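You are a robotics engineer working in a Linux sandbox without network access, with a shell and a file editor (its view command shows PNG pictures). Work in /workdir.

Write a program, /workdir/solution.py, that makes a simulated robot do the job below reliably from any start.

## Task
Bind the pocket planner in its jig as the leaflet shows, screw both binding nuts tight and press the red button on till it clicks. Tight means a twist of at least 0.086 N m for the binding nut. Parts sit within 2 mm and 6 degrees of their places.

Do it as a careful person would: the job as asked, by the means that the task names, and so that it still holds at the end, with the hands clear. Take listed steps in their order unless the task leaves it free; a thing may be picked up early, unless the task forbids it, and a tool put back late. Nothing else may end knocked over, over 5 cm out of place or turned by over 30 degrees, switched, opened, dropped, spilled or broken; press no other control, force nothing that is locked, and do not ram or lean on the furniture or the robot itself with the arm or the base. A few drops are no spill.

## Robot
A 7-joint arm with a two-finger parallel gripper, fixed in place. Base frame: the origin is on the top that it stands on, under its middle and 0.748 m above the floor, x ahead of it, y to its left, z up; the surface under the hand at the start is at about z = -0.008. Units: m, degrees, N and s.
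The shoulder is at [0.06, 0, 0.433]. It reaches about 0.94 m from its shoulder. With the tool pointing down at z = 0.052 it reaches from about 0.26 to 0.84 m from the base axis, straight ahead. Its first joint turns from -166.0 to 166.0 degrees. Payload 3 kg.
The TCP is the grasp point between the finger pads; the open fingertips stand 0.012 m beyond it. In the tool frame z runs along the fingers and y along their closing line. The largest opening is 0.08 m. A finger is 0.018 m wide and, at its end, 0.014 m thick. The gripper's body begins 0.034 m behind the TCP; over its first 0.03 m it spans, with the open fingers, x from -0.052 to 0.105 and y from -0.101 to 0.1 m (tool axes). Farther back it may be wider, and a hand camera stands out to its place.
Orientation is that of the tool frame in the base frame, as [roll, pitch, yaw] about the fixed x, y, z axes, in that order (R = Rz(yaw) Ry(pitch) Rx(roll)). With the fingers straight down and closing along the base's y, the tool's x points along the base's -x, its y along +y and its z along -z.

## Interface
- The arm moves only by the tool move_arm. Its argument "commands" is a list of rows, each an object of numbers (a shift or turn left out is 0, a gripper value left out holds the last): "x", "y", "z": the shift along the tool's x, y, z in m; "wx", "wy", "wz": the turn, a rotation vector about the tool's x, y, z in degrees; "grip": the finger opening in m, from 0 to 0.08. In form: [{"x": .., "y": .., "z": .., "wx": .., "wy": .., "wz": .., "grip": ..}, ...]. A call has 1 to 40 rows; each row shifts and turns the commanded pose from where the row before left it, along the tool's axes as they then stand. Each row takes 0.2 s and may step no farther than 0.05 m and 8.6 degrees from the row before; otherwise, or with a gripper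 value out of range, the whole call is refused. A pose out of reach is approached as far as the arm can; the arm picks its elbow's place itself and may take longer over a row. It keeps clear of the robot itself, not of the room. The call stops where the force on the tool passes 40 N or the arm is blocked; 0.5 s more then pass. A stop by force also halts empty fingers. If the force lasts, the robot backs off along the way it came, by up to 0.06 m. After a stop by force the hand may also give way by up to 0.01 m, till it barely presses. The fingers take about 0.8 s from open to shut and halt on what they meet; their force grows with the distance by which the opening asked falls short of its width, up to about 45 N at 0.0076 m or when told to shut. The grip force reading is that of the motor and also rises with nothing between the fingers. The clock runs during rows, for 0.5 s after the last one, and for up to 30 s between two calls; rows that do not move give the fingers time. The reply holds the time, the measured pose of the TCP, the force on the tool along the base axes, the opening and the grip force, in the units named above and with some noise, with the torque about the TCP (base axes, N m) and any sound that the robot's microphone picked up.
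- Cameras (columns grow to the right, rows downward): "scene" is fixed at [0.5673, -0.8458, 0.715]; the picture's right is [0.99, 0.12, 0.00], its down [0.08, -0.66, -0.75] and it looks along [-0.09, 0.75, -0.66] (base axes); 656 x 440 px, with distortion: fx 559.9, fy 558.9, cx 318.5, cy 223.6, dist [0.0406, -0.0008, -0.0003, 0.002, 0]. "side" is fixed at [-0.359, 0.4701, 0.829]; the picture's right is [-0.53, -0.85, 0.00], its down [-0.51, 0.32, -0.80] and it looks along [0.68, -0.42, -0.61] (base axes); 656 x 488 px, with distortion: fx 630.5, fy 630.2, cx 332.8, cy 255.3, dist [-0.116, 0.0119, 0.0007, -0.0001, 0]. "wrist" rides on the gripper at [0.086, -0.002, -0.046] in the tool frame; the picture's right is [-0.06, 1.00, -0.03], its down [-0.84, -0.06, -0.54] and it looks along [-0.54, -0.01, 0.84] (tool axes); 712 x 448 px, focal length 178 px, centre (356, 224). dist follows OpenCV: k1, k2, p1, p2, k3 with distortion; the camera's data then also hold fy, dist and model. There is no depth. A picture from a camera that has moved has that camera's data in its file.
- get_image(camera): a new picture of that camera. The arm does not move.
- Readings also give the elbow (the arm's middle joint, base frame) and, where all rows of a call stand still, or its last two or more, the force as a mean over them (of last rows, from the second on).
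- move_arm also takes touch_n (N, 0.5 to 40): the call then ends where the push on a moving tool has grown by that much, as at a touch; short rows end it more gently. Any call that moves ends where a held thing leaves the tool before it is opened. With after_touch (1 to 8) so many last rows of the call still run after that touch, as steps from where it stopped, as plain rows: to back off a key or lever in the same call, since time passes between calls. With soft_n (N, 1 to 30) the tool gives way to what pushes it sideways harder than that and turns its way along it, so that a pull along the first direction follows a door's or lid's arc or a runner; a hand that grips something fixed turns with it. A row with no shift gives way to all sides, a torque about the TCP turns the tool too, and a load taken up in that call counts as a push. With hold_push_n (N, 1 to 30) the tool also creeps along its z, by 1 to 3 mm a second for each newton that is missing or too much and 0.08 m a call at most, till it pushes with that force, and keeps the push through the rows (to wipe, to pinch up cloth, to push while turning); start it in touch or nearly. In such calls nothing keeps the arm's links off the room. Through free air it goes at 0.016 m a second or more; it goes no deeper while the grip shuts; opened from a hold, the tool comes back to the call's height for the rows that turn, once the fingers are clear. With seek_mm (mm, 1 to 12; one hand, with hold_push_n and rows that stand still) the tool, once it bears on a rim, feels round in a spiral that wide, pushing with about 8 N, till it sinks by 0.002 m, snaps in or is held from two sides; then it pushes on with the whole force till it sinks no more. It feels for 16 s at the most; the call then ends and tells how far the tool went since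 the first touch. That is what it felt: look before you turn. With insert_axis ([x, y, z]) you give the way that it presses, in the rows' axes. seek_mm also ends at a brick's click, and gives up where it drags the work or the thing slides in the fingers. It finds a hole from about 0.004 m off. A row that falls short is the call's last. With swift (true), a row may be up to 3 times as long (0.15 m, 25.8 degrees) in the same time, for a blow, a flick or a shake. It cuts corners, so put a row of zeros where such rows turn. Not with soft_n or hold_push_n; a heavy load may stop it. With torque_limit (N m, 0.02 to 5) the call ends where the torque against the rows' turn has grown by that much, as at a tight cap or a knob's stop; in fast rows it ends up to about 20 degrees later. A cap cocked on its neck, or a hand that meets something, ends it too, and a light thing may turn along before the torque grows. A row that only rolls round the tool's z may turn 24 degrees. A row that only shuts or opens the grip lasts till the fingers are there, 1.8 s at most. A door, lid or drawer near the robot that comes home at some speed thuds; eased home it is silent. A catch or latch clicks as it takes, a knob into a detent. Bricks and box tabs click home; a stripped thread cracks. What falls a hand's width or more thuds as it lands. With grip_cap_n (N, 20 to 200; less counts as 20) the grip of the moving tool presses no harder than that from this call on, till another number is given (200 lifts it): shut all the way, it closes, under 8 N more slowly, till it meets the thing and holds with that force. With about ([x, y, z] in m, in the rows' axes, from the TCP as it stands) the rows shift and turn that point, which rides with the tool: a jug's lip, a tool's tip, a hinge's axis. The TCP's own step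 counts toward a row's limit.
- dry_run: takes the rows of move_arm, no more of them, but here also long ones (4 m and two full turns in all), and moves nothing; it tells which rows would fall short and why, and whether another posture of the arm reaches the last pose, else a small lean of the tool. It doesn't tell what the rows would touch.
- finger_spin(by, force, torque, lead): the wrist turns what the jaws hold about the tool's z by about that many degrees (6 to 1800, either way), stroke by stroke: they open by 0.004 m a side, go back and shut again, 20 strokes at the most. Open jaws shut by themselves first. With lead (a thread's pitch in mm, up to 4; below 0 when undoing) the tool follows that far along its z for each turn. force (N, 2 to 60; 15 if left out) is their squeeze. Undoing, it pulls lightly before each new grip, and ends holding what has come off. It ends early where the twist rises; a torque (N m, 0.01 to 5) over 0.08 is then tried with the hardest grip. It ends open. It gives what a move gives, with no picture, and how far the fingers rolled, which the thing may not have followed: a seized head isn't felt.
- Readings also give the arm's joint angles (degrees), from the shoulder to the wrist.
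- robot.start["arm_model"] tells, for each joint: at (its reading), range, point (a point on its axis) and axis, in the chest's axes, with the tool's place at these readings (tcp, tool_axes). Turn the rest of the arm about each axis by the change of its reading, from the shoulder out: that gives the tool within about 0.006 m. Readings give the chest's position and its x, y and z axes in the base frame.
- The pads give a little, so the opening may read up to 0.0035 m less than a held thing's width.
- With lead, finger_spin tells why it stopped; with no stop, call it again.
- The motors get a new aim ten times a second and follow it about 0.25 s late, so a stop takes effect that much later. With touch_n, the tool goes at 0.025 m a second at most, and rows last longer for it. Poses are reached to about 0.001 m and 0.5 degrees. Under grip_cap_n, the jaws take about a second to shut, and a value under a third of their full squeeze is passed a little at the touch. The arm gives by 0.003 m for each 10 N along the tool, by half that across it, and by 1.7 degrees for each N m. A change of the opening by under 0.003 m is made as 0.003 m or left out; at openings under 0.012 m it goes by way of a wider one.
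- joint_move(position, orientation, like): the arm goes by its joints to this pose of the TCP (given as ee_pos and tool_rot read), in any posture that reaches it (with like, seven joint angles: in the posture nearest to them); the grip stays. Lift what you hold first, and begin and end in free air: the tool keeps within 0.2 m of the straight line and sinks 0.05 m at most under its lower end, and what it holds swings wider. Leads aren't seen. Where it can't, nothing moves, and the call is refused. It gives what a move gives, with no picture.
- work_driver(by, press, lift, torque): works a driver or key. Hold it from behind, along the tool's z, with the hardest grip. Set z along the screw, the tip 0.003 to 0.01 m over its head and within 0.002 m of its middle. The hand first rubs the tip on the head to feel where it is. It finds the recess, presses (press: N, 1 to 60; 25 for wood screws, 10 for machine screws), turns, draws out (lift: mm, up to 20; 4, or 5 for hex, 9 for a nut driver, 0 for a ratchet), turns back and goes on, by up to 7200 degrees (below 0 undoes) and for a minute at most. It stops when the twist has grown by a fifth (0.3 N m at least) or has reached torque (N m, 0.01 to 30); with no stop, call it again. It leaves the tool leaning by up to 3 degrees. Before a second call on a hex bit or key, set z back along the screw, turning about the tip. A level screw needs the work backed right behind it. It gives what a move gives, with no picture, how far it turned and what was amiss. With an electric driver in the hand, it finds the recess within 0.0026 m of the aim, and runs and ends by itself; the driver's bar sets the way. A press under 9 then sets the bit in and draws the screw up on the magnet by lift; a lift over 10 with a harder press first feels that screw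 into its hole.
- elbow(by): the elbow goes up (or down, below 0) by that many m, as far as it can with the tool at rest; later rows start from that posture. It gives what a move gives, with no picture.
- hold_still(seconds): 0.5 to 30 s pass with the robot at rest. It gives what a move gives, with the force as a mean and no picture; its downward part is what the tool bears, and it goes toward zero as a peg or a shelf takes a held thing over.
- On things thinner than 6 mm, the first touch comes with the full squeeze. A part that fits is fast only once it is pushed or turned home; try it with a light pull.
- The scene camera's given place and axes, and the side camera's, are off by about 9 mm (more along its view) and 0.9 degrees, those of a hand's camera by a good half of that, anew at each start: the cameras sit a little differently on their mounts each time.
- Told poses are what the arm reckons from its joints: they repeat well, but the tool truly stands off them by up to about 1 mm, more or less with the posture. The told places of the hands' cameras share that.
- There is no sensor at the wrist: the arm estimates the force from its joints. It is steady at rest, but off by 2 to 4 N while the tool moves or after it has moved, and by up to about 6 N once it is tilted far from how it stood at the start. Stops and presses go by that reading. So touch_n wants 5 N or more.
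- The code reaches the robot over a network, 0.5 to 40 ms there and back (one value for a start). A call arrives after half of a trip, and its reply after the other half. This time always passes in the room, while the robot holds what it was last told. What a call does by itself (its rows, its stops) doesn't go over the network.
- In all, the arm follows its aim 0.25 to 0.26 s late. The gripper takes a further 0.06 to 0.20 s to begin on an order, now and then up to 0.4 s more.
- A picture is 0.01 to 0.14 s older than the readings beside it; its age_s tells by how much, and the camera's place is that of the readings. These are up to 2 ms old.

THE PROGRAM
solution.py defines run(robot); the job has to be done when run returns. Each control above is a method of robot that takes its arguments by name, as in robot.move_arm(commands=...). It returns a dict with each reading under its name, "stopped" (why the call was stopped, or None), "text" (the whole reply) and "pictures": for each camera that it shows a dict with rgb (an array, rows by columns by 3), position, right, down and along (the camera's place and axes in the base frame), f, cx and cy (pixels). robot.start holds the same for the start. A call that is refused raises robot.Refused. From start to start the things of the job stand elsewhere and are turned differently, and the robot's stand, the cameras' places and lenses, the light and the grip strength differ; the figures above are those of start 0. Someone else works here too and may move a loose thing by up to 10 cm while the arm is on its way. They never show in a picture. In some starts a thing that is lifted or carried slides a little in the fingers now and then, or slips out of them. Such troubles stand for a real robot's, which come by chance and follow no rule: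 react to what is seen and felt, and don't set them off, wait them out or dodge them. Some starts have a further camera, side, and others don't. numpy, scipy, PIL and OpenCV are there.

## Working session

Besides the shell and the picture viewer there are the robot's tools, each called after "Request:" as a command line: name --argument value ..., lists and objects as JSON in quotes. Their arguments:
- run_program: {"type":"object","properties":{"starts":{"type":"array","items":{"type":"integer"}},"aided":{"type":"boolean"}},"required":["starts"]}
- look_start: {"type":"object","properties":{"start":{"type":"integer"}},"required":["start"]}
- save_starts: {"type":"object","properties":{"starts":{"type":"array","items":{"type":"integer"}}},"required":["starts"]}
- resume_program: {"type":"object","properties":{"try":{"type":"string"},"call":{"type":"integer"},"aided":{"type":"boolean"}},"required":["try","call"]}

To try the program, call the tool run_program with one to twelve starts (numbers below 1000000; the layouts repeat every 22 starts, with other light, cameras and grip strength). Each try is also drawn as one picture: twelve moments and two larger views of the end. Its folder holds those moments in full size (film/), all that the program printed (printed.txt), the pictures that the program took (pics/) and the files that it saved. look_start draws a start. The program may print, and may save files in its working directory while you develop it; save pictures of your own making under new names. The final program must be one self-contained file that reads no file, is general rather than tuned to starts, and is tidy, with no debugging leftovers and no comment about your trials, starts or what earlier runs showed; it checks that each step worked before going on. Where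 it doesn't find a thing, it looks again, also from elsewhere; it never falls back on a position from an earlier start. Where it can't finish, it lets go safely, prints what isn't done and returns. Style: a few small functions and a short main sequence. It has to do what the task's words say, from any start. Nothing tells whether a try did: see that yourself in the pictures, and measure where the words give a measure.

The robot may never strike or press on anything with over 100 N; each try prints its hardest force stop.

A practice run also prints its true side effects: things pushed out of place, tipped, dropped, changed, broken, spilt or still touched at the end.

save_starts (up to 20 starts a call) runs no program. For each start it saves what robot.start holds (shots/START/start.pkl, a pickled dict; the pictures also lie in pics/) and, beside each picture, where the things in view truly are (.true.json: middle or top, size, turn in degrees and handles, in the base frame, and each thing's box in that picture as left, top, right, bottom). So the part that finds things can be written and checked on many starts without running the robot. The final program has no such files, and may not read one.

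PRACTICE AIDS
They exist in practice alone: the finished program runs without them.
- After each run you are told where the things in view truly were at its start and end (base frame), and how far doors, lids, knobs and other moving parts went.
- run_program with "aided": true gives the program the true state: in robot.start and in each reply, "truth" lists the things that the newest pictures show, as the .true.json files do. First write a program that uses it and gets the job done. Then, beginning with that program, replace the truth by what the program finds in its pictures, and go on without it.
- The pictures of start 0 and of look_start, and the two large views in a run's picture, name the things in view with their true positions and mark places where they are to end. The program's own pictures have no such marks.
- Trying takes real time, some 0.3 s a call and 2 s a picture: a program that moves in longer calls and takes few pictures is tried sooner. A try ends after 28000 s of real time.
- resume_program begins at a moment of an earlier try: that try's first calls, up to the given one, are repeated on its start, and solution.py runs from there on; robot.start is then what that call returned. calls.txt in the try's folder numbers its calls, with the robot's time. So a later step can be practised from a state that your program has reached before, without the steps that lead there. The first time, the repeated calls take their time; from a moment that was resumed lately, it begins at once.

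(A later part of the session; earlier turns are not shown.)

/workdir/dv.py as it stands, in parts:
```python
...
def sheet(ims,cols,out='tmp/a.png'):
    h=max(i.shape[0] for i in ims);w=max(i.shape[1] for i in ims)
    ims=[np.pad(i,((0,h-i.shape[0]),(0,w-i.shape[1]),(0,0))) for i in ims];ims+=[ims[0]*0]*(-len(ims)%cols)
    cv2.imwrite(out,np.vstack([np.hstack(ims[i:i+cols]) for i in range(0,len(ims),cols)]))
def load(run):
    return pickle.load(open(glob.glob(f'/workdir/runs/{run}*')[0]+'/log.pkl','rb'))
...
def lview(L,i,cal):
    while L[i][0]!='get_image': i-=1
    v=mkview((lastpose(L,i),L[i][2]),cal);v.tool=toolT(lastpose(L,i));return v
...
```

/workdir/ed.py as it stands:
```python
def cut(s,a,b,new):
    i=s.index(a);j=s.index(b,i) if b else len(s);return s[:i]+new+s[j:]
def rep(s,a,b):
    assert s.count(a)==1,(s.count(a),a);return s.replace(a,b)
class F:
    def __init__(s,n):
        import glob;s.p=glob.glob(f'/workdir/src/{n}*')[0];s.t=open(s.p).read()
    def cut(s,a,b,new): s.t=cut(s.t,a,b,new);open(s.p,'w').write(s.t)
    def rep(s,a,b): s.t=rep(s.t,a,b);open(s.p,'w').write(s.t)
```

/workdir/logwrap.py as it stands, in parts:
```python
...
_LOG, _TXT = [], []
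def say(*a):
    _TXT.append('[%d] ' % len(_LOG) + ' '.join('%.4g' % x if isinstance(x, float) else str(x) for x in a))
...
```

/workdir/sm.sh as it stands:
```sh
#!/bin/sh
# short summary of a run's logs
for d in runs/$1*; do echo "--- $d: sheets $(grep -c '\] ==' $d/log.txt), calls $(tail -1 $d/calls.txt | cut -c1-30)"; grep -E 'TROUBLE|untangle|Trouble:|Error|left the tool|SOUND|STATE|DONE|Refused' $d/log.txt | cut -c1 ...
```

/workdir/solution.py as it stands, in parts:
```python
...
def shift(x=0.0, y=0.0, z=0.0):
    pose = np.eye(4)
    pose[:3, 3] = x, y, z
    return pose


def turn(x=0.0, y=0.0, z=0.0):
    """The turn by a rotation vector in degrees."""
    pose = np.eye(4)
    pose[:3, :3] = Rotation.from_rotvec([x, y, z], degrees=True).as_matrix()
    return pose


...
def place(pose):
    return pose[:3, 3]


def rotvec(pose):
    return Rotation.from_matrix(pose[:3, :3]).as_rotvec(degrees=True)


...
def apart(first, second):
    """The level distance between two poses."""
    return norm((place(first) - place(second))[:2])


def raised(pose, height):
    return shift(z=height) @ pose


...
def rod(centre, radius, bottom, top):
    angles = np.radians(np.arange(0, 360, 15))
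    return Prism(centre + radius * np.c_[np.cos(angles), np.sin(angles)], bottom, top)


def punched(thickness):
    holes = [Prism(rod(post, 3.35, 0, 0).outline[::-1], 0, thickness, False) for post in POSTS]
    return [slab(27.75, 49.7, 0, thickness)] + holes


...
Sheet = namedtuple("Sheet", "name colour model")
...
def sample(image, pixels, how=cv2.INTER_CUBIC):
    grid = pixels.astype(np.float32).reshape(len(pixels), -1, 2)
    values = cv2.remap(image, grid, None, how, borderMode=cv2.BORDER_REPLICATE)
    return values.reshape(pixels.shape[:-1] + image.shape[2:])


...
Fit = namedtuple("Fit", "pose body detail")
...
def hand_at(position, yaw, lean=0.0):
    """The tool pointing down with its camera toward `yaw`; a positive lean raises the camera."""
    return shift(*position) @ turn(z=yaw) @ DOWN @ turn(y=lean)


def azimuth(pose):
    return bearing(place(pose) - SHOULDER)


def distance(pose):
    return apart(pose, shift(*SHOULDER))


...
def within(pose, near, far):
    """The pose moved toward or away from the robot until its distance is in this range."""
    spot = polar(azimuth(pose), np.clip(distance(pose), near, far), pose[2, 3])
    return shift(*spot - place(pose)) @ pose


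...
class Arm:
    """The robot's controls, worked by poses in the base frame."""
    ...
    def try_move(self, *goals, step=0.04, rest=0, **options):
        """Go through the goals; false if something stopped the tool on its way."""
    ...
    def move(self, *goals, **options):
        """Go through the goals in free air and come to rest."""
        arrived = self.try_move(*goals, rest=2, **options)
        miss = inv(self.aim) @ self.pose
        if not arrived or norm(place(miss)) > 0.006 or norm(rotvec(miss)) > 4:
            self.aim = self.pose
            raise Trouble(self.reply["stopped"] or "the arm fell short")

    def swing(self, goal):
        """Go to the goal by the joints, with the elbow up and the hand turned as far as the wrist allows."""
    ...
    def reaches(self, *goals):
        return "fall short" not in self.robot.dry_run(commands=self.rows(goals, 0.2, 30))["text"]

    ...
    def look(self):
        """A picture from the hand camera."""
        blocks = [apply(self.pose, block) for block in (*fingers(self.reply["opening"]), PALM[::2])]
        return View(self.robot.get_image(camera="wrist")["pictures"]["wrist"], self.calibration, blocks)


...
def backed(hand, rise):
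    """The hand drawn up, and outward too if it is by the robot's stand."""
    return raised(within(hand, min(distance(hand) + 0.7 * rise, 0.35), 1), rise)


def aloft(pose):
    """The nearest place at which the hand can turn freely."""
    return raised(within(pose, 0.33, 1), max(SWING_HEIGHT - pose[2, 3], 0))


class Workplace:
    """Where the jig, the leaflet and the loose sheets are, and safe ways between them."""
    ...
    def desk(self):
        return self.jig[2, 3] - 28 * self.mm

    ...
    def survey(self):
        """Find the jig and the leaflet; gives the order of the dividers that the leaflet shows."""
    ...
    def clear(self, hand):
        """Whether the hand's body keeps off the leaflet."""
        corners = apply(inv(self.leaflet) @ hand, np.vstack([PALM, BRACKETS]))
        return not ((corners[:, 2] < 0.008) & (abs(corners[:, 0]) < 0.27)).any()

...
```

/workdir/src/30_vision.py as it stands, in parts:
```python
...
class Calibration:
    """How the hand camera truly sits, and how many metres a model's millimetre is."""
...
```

View /workdir/tmp/a.png

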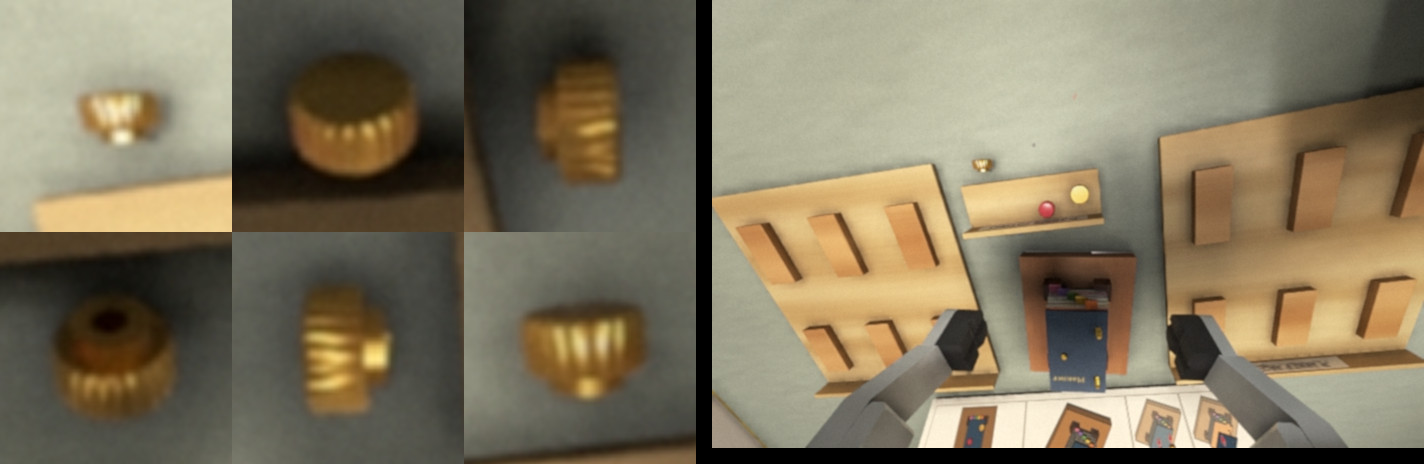

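```bash
cd /workdir && ls src runs | tr '\n' ' ' && sed -n '/^def backed/,$p' src/50_place.py | grep -v "say(" | sed -n '1,50p;118,200p'
```

```text
runs: 003_start15 004_start15 005_start0 005_start13 005_start17 005_start19 005_start20 005_start4 005_start6 005_start9 006_start15 007_start15 008_start15 009_start15 010_start15 010_start16 011_start14 011_start15 011_start16 011_start9 012_start14 012_start16 012_start9 013_start14 014_start11 015_start14 015_start19 015_start9 016_start9 017_start9 018_start9 019_start19  src: 10_head.py 20_models.py 30_vision.py 40_arm.py 50_place.py 60_sheets.py 90_main.py def backed(hand, rise):
    """The hand drawn up, and outward too if it is by the robot's stand."""
    return raised(within(hand, min(distance(hand) + 0.7 * rise, 0.35), 1), rise)


def aloft(pose):
    """The nearest place at which the hand can turn freely."""
    return raised(within(pose, 0.33, 1), max(SWING_HEIGHT - pose[2, 3], 0))


class Workplace:
    """Where the jig, the leaflet and the loose sheets are, and safe ways between them."""

    def __init__(self, arm):
        self.arm, self.jig, self.leaflet = arm, None, None
        self.tints, self.loose, self.stack = dict(TINTS), [], 0

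    @property
    def mm(self):
        return self.arm.calibration.mm

    @property
    def desk(self):
        return self.jig[2, 3] - 28 * self.mm

    def from_above(self, target, back, swing=0.0):
        """A picture from high up, `back` metres nearer to the robot than the target."""
        angle, radius = azimuth(target) + swing, max(distance(target), 0.47) - back
        self.visit(hand_at(polar(angle, radius, OVERVIEW_HEIGHT), angle + 180, 10))
        return self.arm.look()

    def overview(self, swing=0.0):
        return [self.from_above(self.jig, back, swing) for back in (0, 0.12, 0.2)]

    def find_work(self):
        """The middle of the sheets that the cameras show at the start."""
        views = [View(picture, Calibration()) for picture in self.arm.robot.start["pictures"].values()]
        sheets = [found for found, _ in see_sheets(views, np.array([0.35, 0, 0.01]), 0.7) if found.body > 0.85]
        return shift(*np.median([place(found.pose) for found in sheets], 0)) if sheets else self.arm.pose

    def find_jig(self, work):
        for back, swing in (0.1, 0), (0.2, 0), (0.1, 12), (0.1, -12):
            view = self.from_above(work, back, swing)
            guesses = search(view, JIG, np.array([*place(work)[:2], 0.02]), 0.4, 8)
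            found = max((fit([view], JIG, guess, rise=0.03, reach=3) for guess in guesses), key=quality, default=None)
            if found and found.body > 0.8 and found.detail > 0.5:
                return found.pose
        raise Trouble("the jig is not to be seen")

    def see_jig(self, view, rise=0.0):
    def sheets_in(self, views):
        seen = see_sheets(views, place(self.jig) - [0, 0, 0.012], 0.5)
        return [(found, tint) for found, tint in seen if (inv(self.leaflet) @ found.pose)[2, 3] > 0]

    def take_stock(self, views):
        """Tell the twelve sheets apart and learn how their colours look here; false if some are missing."""
        seen = self.sheets_in(views)
        colours = ["cover"] * 2 + ["page"] * 5 + DIVIDERS
        if len(seen) < len(colours):
            return False
        costs = np.array([[norm(tint - TINTS[colour]) ** 2 - quality(found) - found.body for found, tint in seen]
                          for colour in colours])
        chosen = [(colour, *seen[index]) for colour, index in zip(colours, linear_sum_assignment(costs)[1])]
        self.loose = sorted(((colour, found.pose) for colour, found, _ in chosen),
                            key=lambda entry: apart(entry[1], self.jig))
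        self.tints = {colour: np.mean([tint for c, _, tint in chosen if c == colour], 0) for colour in TINTS}
        return True

    def colour_of(self, tint):
        return min(self.tints, key=lambda colour: norm(self.tints[colour] - tint))

    def clear(self, hand):
        """Whether the hand's body keeps off the leaflet."""
        corners = apply(inv(self.leaflet) @ hand, np.vstack([PALM, BRACKETS]))
        return not ((corners[:, 2] < 0.008) & (abs(corners[:, 0]) < 0.27)).any()

    def route(self, start, goal):
        """The way to carry a part: up, across at the least safe height, and down."""
        ends = [raised(pose, 0.012 * (pose[2, 3] < self.desk + 0.08)) for pose in (start, goal)]
        for height in self.desk + np.array([0.095, 0.13, 0.17, 0.22]):
            way = [backed(pose, max(height - pose[2, 3], 0)) for pose in ends]
            way[1:1] = [within(pose, 0.37, 0.72) for pose in way]
            if all(self.clear(pose) for pose in self.arm.path(way) if pose[2, 3] > height - 0.001):
                break
        return [ends[0], *way, ends[1], goal]

    def carry(self, goal):
        self.arm.move(*self.route(self.arm.aim, goal))

    def visit(self, goal):
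        """Take the empty hand to the goal, over everything on the desk."""
        start = self.arm.aim
        if start[2, 3] < SWING_HEIGHT - 0.001:
            self.arm.try_move(backed(start, max(0.1 - start[2, 3], 0)), aloft(start))
        self.arm.swing(aloft(goal))
        self.arm.move(backed(goal, max(0.1 - goal[2, 3], 0)), goal)

    def view_of(self, target, yaw=None, height=0.1):
        """A picture from close above the target; from its far side where the robot's stand may hide it."""
        yaw = azimuth(target) + 180 * (distance(target) > 0.33) if yaw is None else yaw
        for rise in np.arange(4) * 0.03:
            hand = hand_at(place(target), yaw) @ shift(-0.045)
            hand = raised(within(hand, 0.27, 0.72), height + rise) @ turn(y=12)
            if self.clear(hand):
                break
        self.visit(hand)
        return self.arm.look()
```

```bash
cd /workdir && python3 - <<'E'
from ed import F
f=F('20')
f.rep('punched(1.6)','punched(1.5)')
f.rep('''NUT, BUTTON = [rod((0, 0), 9, 0, 11)], [rod((0, 0), 8, 0, 9)]''','''NUT = [rod((0, 0), 4.6, 0, 3), rod((0, 0), 8.5, 3, 10.9)]
BUTTON = [rod((0, 0), 7.9, 0, 7), rod((0, 0), 6.5, 9, 9)]''')
f.rep('''Sheet = namedtuple("Sheet", "name colour model")''','''Part = namedtuple("Part", "name colour model")''')
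f=F('30')
f.rep('''[wide | (wall == 0)]''','''[wide | (wall == 0) & (faces[side] | (eye[2] > prism.top))]''')
f.rep('''    frame = pose @ np.diag([view.calibration.mm] * 3 + [1])
''','''    if (inv(pose) @ view.pose)[2, 3] < 0:
        pose = pose @ turn(x=180)
        model = [prism._replace(bottom=-prism.top, top=-prism.bottom) for prism in reversed(model)]
    frame = pose @ np.diag([view.calibration.mm] * 3 + [1])
''')
f.rep('"pose body detail")','"pose body detail whole")')
f.rep('''    The result tells which share of the edges was found, of its body and of its details.''','''    The result tells which share of the edges was found: of its body, of its details and of the whole.''')
f.cut('''    return Fit(pose, hits[body]''','def search','''    return Fit(pose, *(hits[some].sum() / max(some.sum(), 20) for some in (body, ~body, body | ~body)))


def edge_field(view, centre, radius, pitch):
    """The level plane round `centre` as seen from above: its points, and its edges with doubled angles."""
    steps = np.arange(-radius, radius, pitch)
    points = centre + np.stack([*np.meshgrid(steps, steps), np.zeros((len(steps),) * 2)], -1)
    pixels = view.pixels(points)
    shade = cv2.GaussianBlur(np.log(sample(view.light, pixels, cv2.INTER_LINEAR) + 0.01), (0, 0), 1)
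    slope = cv2.Sobel(shade, -1, 1, 0) + 1j * cv2.Sobel(shade, -1, 0, 1)
    slope = (slope - 0.6 * slope.mean(2, keepdims=True)) ** 2
    return points, slope.sum(2) / (abs(slope).sum(2) + 0.05) * (sample(view.hidden, pixels, cv2.INTER_NEAREST) == 0)


''')
f.cut('''    points, light, hidden = plan_view''','''    field = np.dstack''','''    points, field = edge_field(view, centre + lift, radius + size * mm, pitch)
''')
f=F('50')
f.cut('    def visit(self',None,'''    def approach(self, goal):
        return [aloft(self.arm.aim), aloft(goal), backed(goal, max(0.1 - goal[2, 3], 0)), goal]

    def visit(self, goal):
        """Take the empty hand to the goal, over everything on the desk."""
        start, (up, over, *down) = self.arm.aim, self.approach(goal)
        if start[2, 3] < self.desk + 0.085 or apart(start, goal) > 0.1 or norm(rotvec(inv(start) @ goal)) > 30:
            self.arm.try_move(backed(start, max(0.1 - start[2, 3], 0)), up)
            self.arm.swing(over)
        self.arm.move(*down)

    def view_of(self, target, yaw=None, height=0.1, aside=-0.045):
        """A picture from close above the target; from its far side where the robot's stand may hide it."""
        yaw = azimuth(target) + 180 * (distance(target) > 0.33) if yaw is None else yaw
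        low = within(hand_at(place(target), yaw) @ shift(aside), 0.27, 0.72) @ turn(y=12)
        for rise in np.arange(4) * 0.03:
            hand = raised(low, height + rise)
            if self.clear(hand) and (distance(hand) > 0.35 or self.arm.reaches(*self.approach(hand))):
                break
        self.visit(hand)
        return self.arm.look()


''')
f=F('60')
f.rep('way = [aloft(self.arm.aim), aloft(hand), backed(hand, 0.08), hand]','way = self.work.approach(hand)')
f=F('90')
f.t=f.t.replace('Sheet(','Part(');f.rep('def run','def run')
E
cat > e5.py <<'E'
def run(robot):
    work = Workplace(Arm(robot)); work.survey(); arm = work.arm
    say('STATE', repr([a.tolist() for a in (work.jig, work.leaflet, np.eye(4), work.arm.calibration.mount)] + [float(work.mm), work.stack]))
    work.view_of(work.jig @ shift(0, -0.16, -0.02), None, 0.16)
    rng = np.random.default_rng(0)
    for t in [t for t in _LOG[-1][2]['truth'] if t['name'] in ('binding nut', 'cover button')]:
        g = shift(*np.array(t['centre'][:2]) + rng.normal(0, .002, 2), work.desk + 0.005)
        work.view_of(g, None, 0.085); work.view_of(g, None, 0.085, 0.04)
E
cat src/[0-8]*.py e5.py logwrap.py > solution.py
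```

```text
(no output)
```

Request:
run_program --starts '[41,42,43,38,39,48,50,52,63,49]' --aided true

```text
start 41: the program ran to its end; ended at 0 s after 0 calls; force stops 0; side effects: none; picture: runs/020_start41/film.png
truly, at the start (base frame, m): binding jig middle [0.388, 0.378, 0.014], turned -7.0 degrees; back cover middle [0.238, 0.275, 0.034], turned 178.0 degrees; page block middle [0.725, 0.261, 0.015], turned 32.0 degrees; pink divider middle [0.545, 0.251, 0.014], turned 10.0 degrees; page block middle [0.154, 0.407, 0.015], turned 5.0 degrees; purple divider middle [0.639, 0.397, 0.014], turned 148.0 degrees; page block middle [0.245, 0.409, 0.015], turned -168.0 degrees; green divider middle [0.548, 0.399, 0.014], turned 169.0 degrees; page block middle [0.071, 0.262, 0.015], turned -8.0 degrees; yellow divider middle [0.63, 0.256, 0.014], turned 15.0 degrees; page block middle [0.16, 0.266, 0.015], turned 174.0 degrees; orange divider middle [0.721, 0.395, 0.014], turned 156.0 degrees; front cover middle [0.066, 0.4, 0.017], turned -7.0 degrees; binding nut middle [0.367, 0.237, 0.011], turned -16.0 degrees; binding nut middle [0.455, 0.2, 0.006], turned -3.0 degrees; cover button middle [0.401, 0.248, 0.01], turned -2.0 degrees
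truly, at the end (base frame, m): binding jig middle [0.388, 0.378, 0.014], turned -7.0 degrees; back cover middle [0.238, 0.275, 0.034], turned 178.0 degrees; page block middle [0.725, 0.261, 0.015], turned 32.0 degrees; pink divider middle [0.545, 0.251, 0.014], turned 10.0 degrees; page block middle [0.154, 0.407, 0.015], turned 5.0 degrees; purple divider middle [0.639, 0.397, 0.014], turned 148.0 degrees; page block middle [0.245, 0.409, 0.015], turned -168.0 degrees; green divider middle [0.548, 0.399, 0.014], turned 169.0 degrees; page block middle [0.071, 0.262, 0.015], turned -8.0 degrees; yellow divider middle [0.63, 0.256, 0.014], turned 15.0 degrees; page block middle [0.16, 0.266, 0.015], turned 174.0 degrees; orange divider middle [0.721, 0.395, 0.014], turned 156.0 degrees; front cover middle [0.066, 0.4, 0.017], turned -7.0 degrees; binding nut middle [0.367, 0.237, 0.011], turned -16.0 degrees; binding nut middle [0.455, 0.2, 0.006], turned -3.0 degrees; cover button middle [0.401, 0.248, 0.01], turned -2.0 degrees
sit
    if start[2, 3] < self.desk + 0.085 or apart(start, goal) > 0.1 or norm(rotvec(inv(start) @ goal)) > 30:
                     ^^^^^^^^^
  File "solution.py", line 569, in desk
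    return self.jig[2, 3] - 28 * self.mm
           ~~~~~~~~^^^^^^
TypeError: 'NoneType' object is not subscriptable

start 42: the program ran to its end; ended at 0 s after 0 calls; force stops 0; side effects: none; picture: runs/020_start42/film.png
truly, at the start (base frame, m): binding jig middle [0.323, 0.322, 0.016], turned -88.0 degrees; back cover middle [0.14, 0.463, 0.029], turned -47.0 degrees; page block middle [0.306, 0.695, 0.017], turned 114.0 degrees; pink divider middle [0.406, -0.002, 0.016], turned 119.0 degrees; page block middle [0.317, 0.612, 0.017], turned 120.0 degrees; purple divider middle [0.249, 0.037, 0.016], turned -69.0 degrees; page block middle [0.33, 0.523, 0.017], turned 106.0 degrees; green divider middle [0.219, 0.114, 0.016], turned -73.0 degrees; page block middle [0.272, -0.046, 0.017], turned -56.0 degrees; yellow divider middle [0.355, 0.158, 0.016], turned 87.0 degrees; page block middle [0.189, 0.592, 0.017], turned -63.0 degrees; orange divider middle [0.38, 0.073, 0.016], turned -64.0 degrees; front cover middle [0.175, 0.683, 0.018], turned -77.0 degrees; binding nut middle [0.16, 0.346, 0.014], turned 46.0 degrees; binding nut middle [0.164, 0.23, 0.014], turned -134.0 degrees; cover button middle [0.172, 0.268, 0.013], turned 12.0 degrees
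truly, at the end (base frame, m): binding jig middle [0.323, 0.322, 0.016], turned -88.0 degrees; back cover middle [0.14, 0.463, 0.029], turned -47.0 degrees; page block middle [0.306, 0.695, 0.017], turned 114.0 degrees; pink divider middle [0.406, -0.002, 0.016], turned 119.0 degrees; page block middle [0.317, 0.612, 0.017], turned 120.0 degrees; purple divider middle [0.249, 0.037, 0.016], turned -69.0 degrees; page block middle [0.33, 0.523, 0.017], turned 106.0 degrees; green divider middle [0.219, 0.114, 0.016], turned -73.0 degrees; page block middle [0.272, -0.046, 0.017], turned -56.0 degrees; yellow divider middle [0.355, 0.158, 0.016], turned 87.0 degrees; page block middle [0.189, 0.592, 0.017], turned -63.0 degrees; orange divider middle [0.38, 0.073, 0.016], turned -64.0 degrees; front cover middle [0.175, 0.683, 0.018], turned -77.0 degrees; binding nut middle [0.16, 0.346, 0.014], turned 46.0 degrees; binding nut middle [0.164, 0.23, 0.014], turned -134.0 degrees; cover button middle [0.172, 0.268, 0.013], turned 12.0 degrees
sit
    if start[2, 3] < self.desk + 0.085 or apart(start, goal) > 0.1 or norm(rotvec(inv(start) @ goal)) > 30:
                     ^^^^^^^^^
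  File "solution.py", line 569, in desk
    return self.jig[2, 3] - 28 * self.mm
           ~~~~~~~~^^^^^^
TypeError: 'NoneType' object is not subscriptable

start 43: the program ran to its end; ended at 0 s after 0 calls; force stops 0; side effects: none; picture: runs/020_start43/film.png
truly, at the start (base frame, m): binding jig middle [0.347, 0.305, 0.008], turned -95.0 degrees; back cover middle [0.179, 0.516, 0.022], turned -116.0 degrees; page block middle [0.395, 0.69, 0.008], turned 90.0 degrees; pink divider middle [0.395, 0.076, 0.007], turned -99.0 degrees; page block middle [0.39, 0.612, 0.008], turned -97.0 degrees; purple divider middle [0.269, 0.163, 0.007], turned -92.0 degrees; page block middle [0.389, 0.528, 0.008], turned 81.0 degrees; green divider middle [0.268, 0.075, 0.007], turned 87.0 degrees; page block middle [0.26, -0.01, 0.008], turned 86.0 degrees; yellow divider middle [0.403, 0.155, 0.007], turned 84.0 degrees; page block middle [0.259, 0.62, 0.008], turned -87.0 degrees; orange divider middle [0.398, -0.012, 0.007], turned 95.0 degrees; front cover middle [0.259, 0.702, 0.009], turned 91.0 degrees; binding nut middle [0.18, 0.357, -0.004], turned -71.0 degrees; binding nut middle [0.231, 0.4, 0.004], turned -175.0 degrees; cover button middle [0.226, 0.308, 0.003], turned 107.0 degrees
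truly, at the end (base frame, m): binding jig middle [0.347, 0.305, 0.008], turned -95.0 degrees; back cover middle [0.179, 0.516, 0.022], turned -116.0 degrees; page block middle [0.395, 0.69, 0.008], turned 90.0 degrees; pink divider middle [0.395, 0.076, 0.007], turned -99.0 degrees; page block middle [0.39, 0.612, 0.008], turned -97.0 degrees; purple divider middle [0.269, 0.163, 0.007], turned -92.0 degrees; page block middle [0.389, 0.528, 0.008], turned 81.0 degrees; green divider middle [0.268, 0.075, 0.007], turned 87.0 degrees; page block middle [0.26, -0.01, 0.008], turned 86.0 degrees; yellow divider middle [0.403, 0.155, 0.007], turned 84.0 degrees; page block middle [0.259, 0.62, 0.008], turned -87.0 degrees; orange divider middle [0.398, -0.012, 0.007], turned 95.0 degrees; front cover middle [0.259, 0.702, 0.009], turned 91.0 degrees; binding nut middle [0.18, 0.357, -0.004], turned -71.0 degrees; binding nut middle [0.231, 0.4, 0.004], turned -175.0 degrees; cover button middle [0.226, 0.308, 0.003], turned 107.0 degrees
sit
    if start[2, 3] < self.desk + 0.085 or apart(start, goal) > 0.1 or norm(rotvec(inv(start) @ goal)) > 30:
                     ^^^^^^^^^
  File "solution.py", line 569, in desk
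    return self.jig[2, 3] - 28 * self.mm
           ~~~~~~~~^^^^^^
TypeError: 'NoneType' object is not subscriptable

start 38: the program ran to its end; ended at 0 s after 0 calls; force stops 0; side effects: none; picture: runs/020_start38/film.png
truly, at the start (base frame, m): binding jig middle [0.35, 0.378, 0.007], turned 8.0 degrees; back cover middle [0.212, 0.276, 0.029], turned 10.0 degrees; page block middle [0.029, 0.403, 0.009], turned -20.0 degrees; pink divider middle [0.699, 0.398, 0.008], turned 163.0 degrees; page block middle [0.696, 0.257, 0.009], turned -17.0 degrees; purple divider middle [0.603, 0.255, 0.008], turned -18.0 degrees; page block middle [0.213, 0.408, 0.009], turned -8.0 degrees; green divider middle [0.608, 0.401, 0.008], turned -13.0 degrees; page block middle [0.031, 0.26, 0.009], turned -10.0 degrees; yellow divider middle [0.504, 0.263, 0.008], turned 10.0 degrees; page block middle [0.125, 0.267, 0.009], turned 10.0 degrees; orange divider middle [0.514, 0.407, 0.008], turned -9.0 degrees; front cover middle [0.12, 0.406, 0.011], turned -9.0 degrees; binding nut middle [0.308, 0.193, -0.004], turned -166.0 degrees; binding nut middle [0.38, 0.244, 0.004], turned -37.0 degrees; cover button middle [0.419, 0.233, 0.003], turned 162.0 degrees
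truly, at the end (base frame, m): binding jig middle [0.35, 0.378, 0.007], turned 8.0 degrees; back cover middle [0.212, 0.276, 0.029], turned 10.0 degrees; page block middle [0.029, 0.403, 0.009], turned -20.0 degrees; pink divider middle [0.699, 0.398, 0.008], turned 163.0 degrees; page block middle [0.696, 0.257, 0.009], turned -17.0 degrees; purple divider middle [0.603, 0.255, 0.008], turned -18.0 degrees; page block middle [0.213, 0.408, 0.009], turned -8.0 degrees; green divider middle [0.608, 0.401, 0.008], turned -13.0 degrees; page block middle [0.031, 0.26, 0.009], turned -10.0 degrees; yellow divider middle [0.504, 0.263, 0.008], turned 10.0 degrees; page block middle [0.125, 0.267, 0.009], turned 10.0 degrees; orange divider middle [0.514, 0.407, 0.008], turned -9.0 degrees; front cover middle [0.12, 0.406, 0.011], turned -9.0 degrees; binding nut middle [0.308, 0.193, -0.004], turned -166.0 degrees; binding nut middle [0.38, 0.244, 0.004], turned -37.0 degrees; cover button middle [0.419, 0.233, 0.003], turned 162.0 degrees
sit
    if start[2, 3] < self.desk + 0.085 or apart(start, goal) > 0.1 or norm(rotvec(inv(start) @ goal)) > 30:
                     ^^^^^^^^^
  File "solution.py", line 569, in desk
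    return self.jig[2, 3] - 28 * self.mm
           ~~~~~~~~^^^^^^
TypeError: 'NoneType' object is not subscriptable

start 39: the program ran to its end; ended at 0 s after 0 calls; force stops 0; side effects: none; picture: runs/020_start39/film.png
truly, at the start (base frame, m): binding jig middle [0.538, -0.05, 0.01], turned -59.0 degrees; back cover middle [0.314, -0.061, 0.027], turned 156.0 degrees; page block middle [0.323, 0.211, 0.012], turned 130.0 degrees; pink divider middle [0.535, -0.26, 0.011], turned 121.0 degrees; page block middle [0.397, 0.153, 0.012], turned 151.0 degrees; purple divider middle [0.777, -0.27, 0.011], turned -40.0 degrees; page block middle [0.456, 0.083, 0.012], turned -53.0 degrees; green divider middle [0.634, -0.15, 0.011], turned 138.0 degrees; page block middle [0.678, -0.377, 0.012], turned -46.0 degrees; yellow divider middle [0.709, -0.209, 0.011], turned 149.0 degrees; page block middle [0.288, 0.041, 0.012], turned -56.0 degrees; orange divider middle [0.603, -0.324, 0.011], turned -73.0 degrees; front cover middle [0.226, 0.107, 0.014], turned 123.0 degrees; binding nut middle [0.412, -0.074, 0.007], turned -14.0 degrees; binding nut middle [0.465, -0.179, 0.007], turned 86.0 degrees; cover button middle [0.418, -0.199, -0.002], turned -37.0 degrees
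truly, at the end (base frame, m): binding jig middle [0.538, -0.05, 0.01], turned -59.0 degrees; back cover middle [0.314, -0.061, 0.027], turned 156.0 degrees; page block middle [0.323, 0.211, 0.012], turned 130.0 degrees; pink divider middle [0.535, -0.26, 0.011], turned 121.0 degrees; page block middle [0.397, 0.153, 0.012], turned 151.0 degrees; purple divider middle [0.777, -0.27, 0.011], turned -40.0 degrees; page block middle [0.456, 0.083, 0.012], turned -53.0 degrees; green divider middle [0.634, -0.15, 0.011], turned 138.0 degrees; page block middle [0.678, -0.377, 0.012], turned -46.0 degrees; yellow divider middle [0.709, -0.209, 0.011], turned 149.0 degrees; page block middle [0.288, 0.041, 0.012], turned -56.0 degrees; orange divider middle [0.603, -0.324, 0.011], turned -73.0 degrees; front cover middle [0.226, 0.107, 0.014], turned 123.0 degrees; binding nut middle [0.412, -0.074, 0.007], turned -14.0 degrees; binding nut middle [0.465, -0.179, 0.007], turned 86.0 degrees; cover button middle [0.418, -0.199, -0.002], turned -37.0 degrees
sit
    if start[2, 3] < self.desk + 0.085 or apart(start, goal) > 0.1 or norm(rotvec(inv(start) @ goal)) > 30:
                     ^^^^^^^^^
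  File "solution.py", line 569, in desk
    return self.jig[2, 3] - 28 * self.mm
           ~~~~~~~~^^^^^^
TypeError: 'NoneType' object is not subscriptable

start 48: the program ran to its end; ended at 0 s after 0 calls; force stops 0; side effects: none; picture: runs/020_start48/film.png
truly, at the start (base frame, m): binding jig middle [0.45, 0.393, 0.008], turned 5.0 degrees; back cover middle [0.328, 0.251, 0.028], turned -84.0 degrees; page block middle [0.125, 0.4, 0.008], turned 16.0 degrees; pink divider middle [0.602, 0.411, 0.007], turned -180.0 degrees; page block middle [0.14, 0.271, 0.008], turned 6.0 degrees; purple divider middle [0.624, 0.266, 0.007], turned -9.0 degrees; page block middle [0.298, 0.417, 0.008], turned 12.0 degrees; green divider middle [0.704, 0.284, 0.007], turned -6.0 degrees; page block middle [0.789, 0.299, 0.008], turned 8.0 degrees; yellow divider middle [0.773, 0.432, 0.007], turned -176.0 degrees; page block middle [0.226, 0.274, 0.008], turned -175.0 degrees; orange divider middle [0.691, 0.422, 0.007], turned -167.0 degrees; front cover middle [0.213, 0.406, 0.009], turned -2.0 degrees; binding nut middle [0.422, 0.23, 0.004], turned -16.0 degrees; binding nut middle [0.55, 0.246, -0.004], turned 129.0 degrees; cover button middle [0.495, 0.213, 0.003], turned -151.0 degrees
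truly, at the end (base frame, m): binding jig middle [0.45, 0.393, 0.008], turned 5.0 degrees; back cover middle [0.328, 0.251, 0.028], turned -84.0 degrees; page block middle [0.125, 0.4, 0.008], turned 16.0 degrees; pink divider middle [0.602, 0.411, 0.007], turned -180.0 degrees; page block middle [0.14, 0.271, 0.008], turned 6.0 degrees; purple divider middle [0.624, 0.266, 0.007], turned -9.0 degrees; page block middle [0.298, 0.417, 0.008], turned 12.0 degrees; green divider middle [0.704, 0.284, 0.007], turned -6.0 degrees; page block middle [0.789, 0.299, 0.008], turned 8.0 degrees; yellow divider middle [0.773, 0.432, 0.007], turned -176.0 degrees; page block middle [0.226, 0.274, 0.008], turned -175.0 degrees; orange divider middle [0.691, 0.422, 0.007], turned -167.0 degrees; front cover middle [0.213, 0.406, 0.009], turned -2.0 degrees; binding nut middle [0.422, 0.23, 0.004], turned -16.0 degrees; binding nut middle [0.55, 0.246, -0.004], turned 129.0 degrees; cover button middle [0.495, 0.213, 0.003], turned -151.0 degrees
sit
    if start[2, 3] < self.desk + 0.085 or apart(start, goal) > 0.1 or norm(rotvec(inv(start) @ goal)) > 30:
                     ^^^^^^^^^
  File "solution.py", line 569, in desk
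    return self.jig[2, 3] - 28 * self.mm
           ~~~~~~~~^^^^^^
TypeError: 'NoneType' object is not subscriptable

start 50: the program ran to its end; ended at 0 s after 0 calls; force stops 0; side effects: none; picture: runs/020_start50/film.png
truly, at the start (base frame, m): binding jig middle [0.262, 0.355, 0.009], turned -89.0 degrees; back cover middle [0.171, 0.498, 0.03], turned -156.0 degrees; page block middle [0.286, 0.695, 0.012], turned 115.0 degrees; pink divider middle [0.345, 0.115, 0.011], turned -79.0 degrees; page block middle [0.213, 0.018, 0.012], turned -100.0 degrees; purple divider middle [0.192, 0.191, 0.011], turned -91.0 degrees; page block middle [0.307, 0.52, 0.012], turned -82.0 degrees; green divider middle [0.203, 0.108, 0.011], turned 82.0 degrees; page block middle [0.142, 0.678, 0.012], turned -96.0 degrees; yellow divider middle [0.355, 0.024, 0.011], turned -88.0 degrees; page block middle [0.148, 0.591, 0.012], turned -73.0 degrees; orange divider middle [0.332, 0.209, 0.011], turned -90.0 degrees; front cover middle [0.29, 0.611, 0.013], turned -79.0 degrees; binding nut middle [0.107, 0.378, 0.007], turned -114.0 degrees; binding nut middle [0.126, 0.293, 0.007], turned 173.0 degrees; cover button middle [0.107, 0.341, 0.006], turned -158.0 degrees
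truly, at the end (base frame, m): binding jig middle [0.262, 0.355, 0.009], turned -89.0 degrees; back cover middle [0.171, 0.498, 0.03], turned -156.0 degrees; page block middle [0.286, 0.695, 0.012], turned 115.0 degrees; pink divider middle [0.345, 0.115, 0.011], turned -79.0 degrees; page block middle [0.213, 0.018, 0.012], turned -100.0 degrees; purple divider middle [0.192, 0.191, 0.011], turned -91.0 degrees; page block middle [0.307, 0.52, 0.012], turned -82.0 degrees; green divider middle [0.203, 0.108, 0.011], turned 82.0 degrees; page block middle [0.142, 0.678, 0.012], turned -96.0 degrees; yellow divider middle [0.355, 0.024, 0.011], turned -88.0 degrees; page block middle [0.148, 0.591, 0.012], turned -73.0 degrees; orange divider middle [0.332, 0.209, 0.011], turned -90.0 degrees; front cover middle [0.29, 0.611, 0.013], turned -79.0 degrees; binding nut middle [0.107, 0.378, 0.007], turned -114.0 degrees; binding nut middle [0.126, 0.293, 0.007], turned 173.0 degrees; cover button middle [0.107, 0.341, 0.006], turned -158.0 degrees
sit
    if start[2, 3] < self.desk + 0.085 or apart(start, goal) > 0.1 or norm(rotvec(inv(start) @ goal)) > 30:
                     ^^^^^^^^^
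  File "solution.py", line 569, in desk
    return self.jig[2, 3] - 28 * self.mm
           ~~~~~~~~^^^^^^
TypeError: 'NoneType' object is not subscriptable

start 52: the program ran to its end; ended at 0 s after 0 calls; force stops 0; side effects: none; picture: runs/020_start52/film.png
truly, at the start (base frame, m): binding jig middle [0.358, -0.243, 0.015], turned -97.0 degrees; back cover middle [0.243, -0.081, 0.035], turned -136.0 degrees; page block middle [0.386, 0.081, 0.016], turned 102.0 degrees; pink divider middle [0.205, -0.468, 0.015], turned -88.0 degrees; page block middle [0.376, -0.001, 0.016], turned 100.0 degrees; purple divider middle [0.347, -0.459, 0.015], turned -97.0 degrees; page block middle [0.369, -0.091, 0.016], turned 82.0 degrees; green divider middle [0.343, -0.549, 0.015], turned 107.0 degrees; page block middle [0.218, -0.549, 0.016], turned 79.0 degrees; yellow divider middle [0.205, -0.378, 0.015], turned -88.0 degrees; page block middle [0.244, 0.018, 0.016], turned -88.0 degrees; orange divider middle [0.338, -0.38, 0.015], turned -80.0 degrees; front cover middle [0.255, 0.092, 0.017], turned -82.0 degrees; binding nut middle [0.152, -0.205, 0.012], turned 84.0 degrees; binding nut middle [0.154, -0.281, 0.012], turned 90.0 degrees; cover button middle [0.177, -0.253, 0.011], turned 112.0 degrees
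truly, at the end (base frame, m): binding jig middle [0.358, -0.243, 0.015], turned -97.0 degrees; back cover middle [0.243, -0.081, 0.035], turned -136.0 degrees; page block middle [0.386, 0.081, 0.016], turned 102.0 degrees; pink divider middle [0.205, -0.468, 0.015], turned -88.0 degrees; page block middle [0.376, -0.001, 0.016], turned 100.0 degrees; purple divider middle [0.347, -0.459, 0.015], turned -97.0 degrees; page block middle [0.369, -0.091, 0.016], turned 82.0 degrees; green divider middle [0.343, -0.549, 0.015], turned 107.0 degrees; page block middle [0.218, -0.549, 0.016], turned 79.0 degrees; yellow divider middle [0.205, -0.378, 0.015], turned -88.0 degrees; page block middle [0.244, 0.018, 0.016], turned -88.0 degrees; orange divider middle [0.338, -0.38, 0.015], turned -80.0 degrees; front cover middle [0.255, 0.092, 0.017], turned -82.0 degrees; binding nut middle [0.152, -0.205, 0.012], turned 84.0 degrees; binding nut middle [0.154, -0.281, 0.012], turned 90.0 degrees; cover button middle [0.177, -0.253, 0.011], turned 112.0 degrees
sit
    if start[2, 3] < self.desk + 0.085 or apart(start, goal) > 0.1 or norm(rotvec(inv(start) @ goal)) > 30:
                     ^^^^^^^^^
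  File "solution.py", line 569, in desk
    return self.jig[2, 3] - 28 * self.mm
           ~~~~~~~~^^^^^^
TypeError: 'NoneType' object is not subscriptable

start 63: the program ran to its end; ended at 0 s after 0 calls; force stops 0; side effects: none; picture: runs/020_start63/film.png
truly, at the start (base frame, m): binding jig middle [0.388, 0.378, 0.014], turned -7.0 degrees; back cover middle [0.238, 0.275, 0.034], turned 178.0 degrees; page block middle [0.725, 0.261, 0.015], turned 32.0 degrees; pink divider middle [0.545, 0.251, 0.014], turned 10.0 degrees; page block middle [0.154, 0.407, 0.015], turned 5.0 degrees; purple divider middle [0.639, 0.397, 0.014], turned 148.0 degrees; page block middle [0.245, 0.409, 0.015], turned -168.0 degrees; green divider middle [0.548, 0.399, 0.014], turned 169.0 degrees; page block middle [0.071, 0.262, 0.015], turned -8.0 degrees; yellow divider middle [0.63, 0.256, 0.014], turned 15.0 degrees; page block middle [0.16, 0.266, 0.015], turned 174.0 degrees; orange divider middle [0.721, 0.395, 0.014], turned 156.0 degrees; front cover middle [0.066, 0.4, 0.017], turned -7.0 degrees; binding nut middle [0.367, 0.237, 0.011], turned -16.0 degrees; binding nut middle [0.455, 0.2, 0.006], turned -3.0 degrees; cover button middle [0.401, 0.248, 0.01], turned -2.0 degrees
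truly, at the end (base frame, m): binding jig middle [0.388, 0.378, 0.014], turned -7.0 degrees; back cover middle [0.238, 0.275, 0.034], turned 178.0 degrees; page block middle [0.725, 0.261, 0.015], turned 32.0 degrees; pink divider middle [0.545, 0.251, 0.014], turned 10.0 degrees; page block middle [0.154, 0.407, 0.015], turned 5.0 degrees; purple divider middle [0.639, 0.397, 0.014], turned 148.0 degrees; page block middle [0.245, 0.409, 0.015], turned -168.0 degrees; green divider middle [0.548, 0.399, 0.014], turned 169.0 degrees; page block middle [0.071, 0.262, 0.015], turned -8.0 degrees; yellow divider middle [0.63, 0.256, 0.014], turned 15.0 degrees; page block middle [0.16, 0.266, 0.015], turned 174.0 degrees; orange divider middle [0.721, 0.395, 0.014], turned 156.0 degrees; front cover middle [0.066, 0.4, 0.017], turned -7.0 degrees; binding nut middle [0.367, 0.237, 0.011], turned -16.0 degrees; binding nut middle [0.455, 0.2, 0.006], turned -3.0 degrees; cover button middle [0.401, 0.248, 0.01], turned -2.0 degrees
sit
    if start[2, 3] < self.desk + 0.085 or apart(start, goal) > 0.1 or norm(rotvec(inv(start) @ goal)) > 30:
                     ^^^^^^^^^
  File "solution.py", line 569, in desk
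    return self.jig[2, 3] - 28 * self.mm
           ~~~~~~~~^^^^^^
TypeError: 'NoneType' object is not subscriptable

start 49: the program ran to its end; ended at 0 s after 0 calls; force stops 0; side effects: none; picture: runs/020_start49/film.png
truly, at the start (base frame, m): binding jig middle [0.334, -0.434, 0.011], turned -103.0 degrees; back cover middle [0.244, -0.27, 0.031], turned 95.0 degrees; page block middle [0.217, -0.762, 0.011], turned 115.0 degrees; pink divider middle [0.194, -0.596, 0.01], turned 92.0 degrees; page block middle [0.377, -0.172, 0.011], turned 88.0 degrees; purple divider middle [0.327, -0.579, 0.01], turned -104.0 degrees; page block middle [0.382, -0.259, 0.011], turned 104.0 degrees; green divider middle [0.204, -0.677, 0.01], turned 107.0 degrees; page block middle [0.228, -0.101, 0.011], turned 99.0 degrees; yellow divider middle [0.34, -0.665, 0.01], turned -92.0 degrees; page block middle [0.364, -0.087, 0.011], turned 98.0 degrees; orange divider middle [0.346, -0.754, 0.01], turned 102.0 degrees; front cover middle [0.238, -0.189, 0.013], turned 106.0 degrees; binding nut middle [0.152, -0.365, 0.007], turned -30.0 degrees; binding nut middle [0.171, -0.395, 0.007], turned 171.0 degrees; cover button middle [0.148, -0.444, 0.006], turned -173.0 degrees
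truly, at the end (base frame, m): binding jig middle [0.334, -0.434, 0.011], turned -103.0 degrees; back cover middle [0.244, -0.27, 0.031], turned 95.0 degrees; page block middle [0.217, -0.762, 0.011], turned 115.0 degrees; pink divider middle [0.194, -0.596, 0.01], turned 92.0 degrees; page block middle [0.377, -0.172, 0.011], turned 88.0 degrees; purple divider middle [0.327, -0.579, 0.01], turned -104.0 degrees; page block middle [0.382, -0.259, 0.011], turned 104.0 degrees; green divider middle [0.204, -0.677, 0.01], turned 107.0 degrees; page block middle [0.228, -0.101, 0.011], turned 99.0 degrees; yellow divider middle [0.34, -0.665, 0.01], turned -92.0 degrees; page block middle [0.364, -0.087, 0.011], turned 98.0 degrees; orange divider middle [0.346, -0.754, 0.01], turned 102.0 degrees; front cover middle [0.238, -0.189, 0.013], turned 106.0 degrees; binding nut middle [0.152, -0.365, 0.007], turned -30.0 degrees; binding nut middle [0.171, -0.395, 0.007], turned 171.0 degrees; cover button middle [0.148, -0.444, 0.006], turned -173.0 degrees
sit
    if start[2, 3] < self.desk + 0.085 or apart(start, goal) > 0.1 or norm(rotvec(inv(start) @ goal)) > 30:
                     ^^^^^^^^^
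  File "solution.py", line 569, in desk
    return self.jig[2, 3] - 28 * self.mm
           ~~~~~~~~^^^^^^
TypeError: 'NoneType' object is not subscriptable
```

```bash
cd /workdir && ./sm.sh 020 40 | grep -v STATE; python3 - <<'E'
from dv import *
ims=[]
for d in sorted(glob.glob('runs/020*')):
    L=load(d[5:]);idx=[i for i in range(len(L)) if L[i][0]=='get_image']
    ims.append(lview(L,idx[-7],Calibration()).rgb[60:330,180:530,::-1])
sheet(ims,4)
E
```

```text
--- runs/020_start38: sheets 0, calls 
TypeError: 'NoneType' object is not subs
--- runs/020_start39: sheets 0, calls 
TypeError: 'NoneType' object is not subs
--- runs/020_start41: sheets 0, calls 
TypeError: 'NoneType' object is not subs
--- runs/020_start42: sheets 0, calls 
TypeError: 'NoneType' object is not subs
--- runs/020_start43: sheets 0, calls 
TypeError: 'NoneType' object is not subs
--- runs/020_start48: sheets 0, calls 
TypeError: 'NoneType' object is not subs
--- runs/020_start49: sheets 0, calls 
TypeError: 'NoneType' object is not subs
--- runs/020_start50: sheets 0, calls 
TypeError: 'NoneType' object is not subs
--- runs/020_start52: sheets 0, calls 
TypeError: 'NoneType' object is not subs
--- runs/020_start63: sheets 0, calls 
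TypeError: 'NoneType' object is not substail: cannot open 'runs/020_start38/calls.txt' for reading: No such file or directory
tail: cannot open 'runs/020_start39/calls.txt' for reading: No such file or directory
tail: cannot open 'runs/020_start41/calls.txt' for reading: No such file or directory
tail: cannot open 'runs/020_start42/calls.txt' for reading: No such file or directory
tail: cannot open 'runs/020_start43/calls.txt' for reading: No such file or directory
tail: cannot open 'runs/020_start48/calls.txt' for reading: No such file or directory
tail: cannot open 'runs/020_start49/calls.txt' for reading: No such file or directory
tail: cannot open 'runs/020_start50/calls.txt' for reading: No such file or directory
tail: cannot open 'runs/020_start52/calls.txt' for reading: No such file or directory
tail: cannot open 'runs/020_start63/calls.txt' for reading: No such file or directory
Traceback (most recent call last):
  File "<stdin>", line 5, in <module>
IndexError: list index out of range
```

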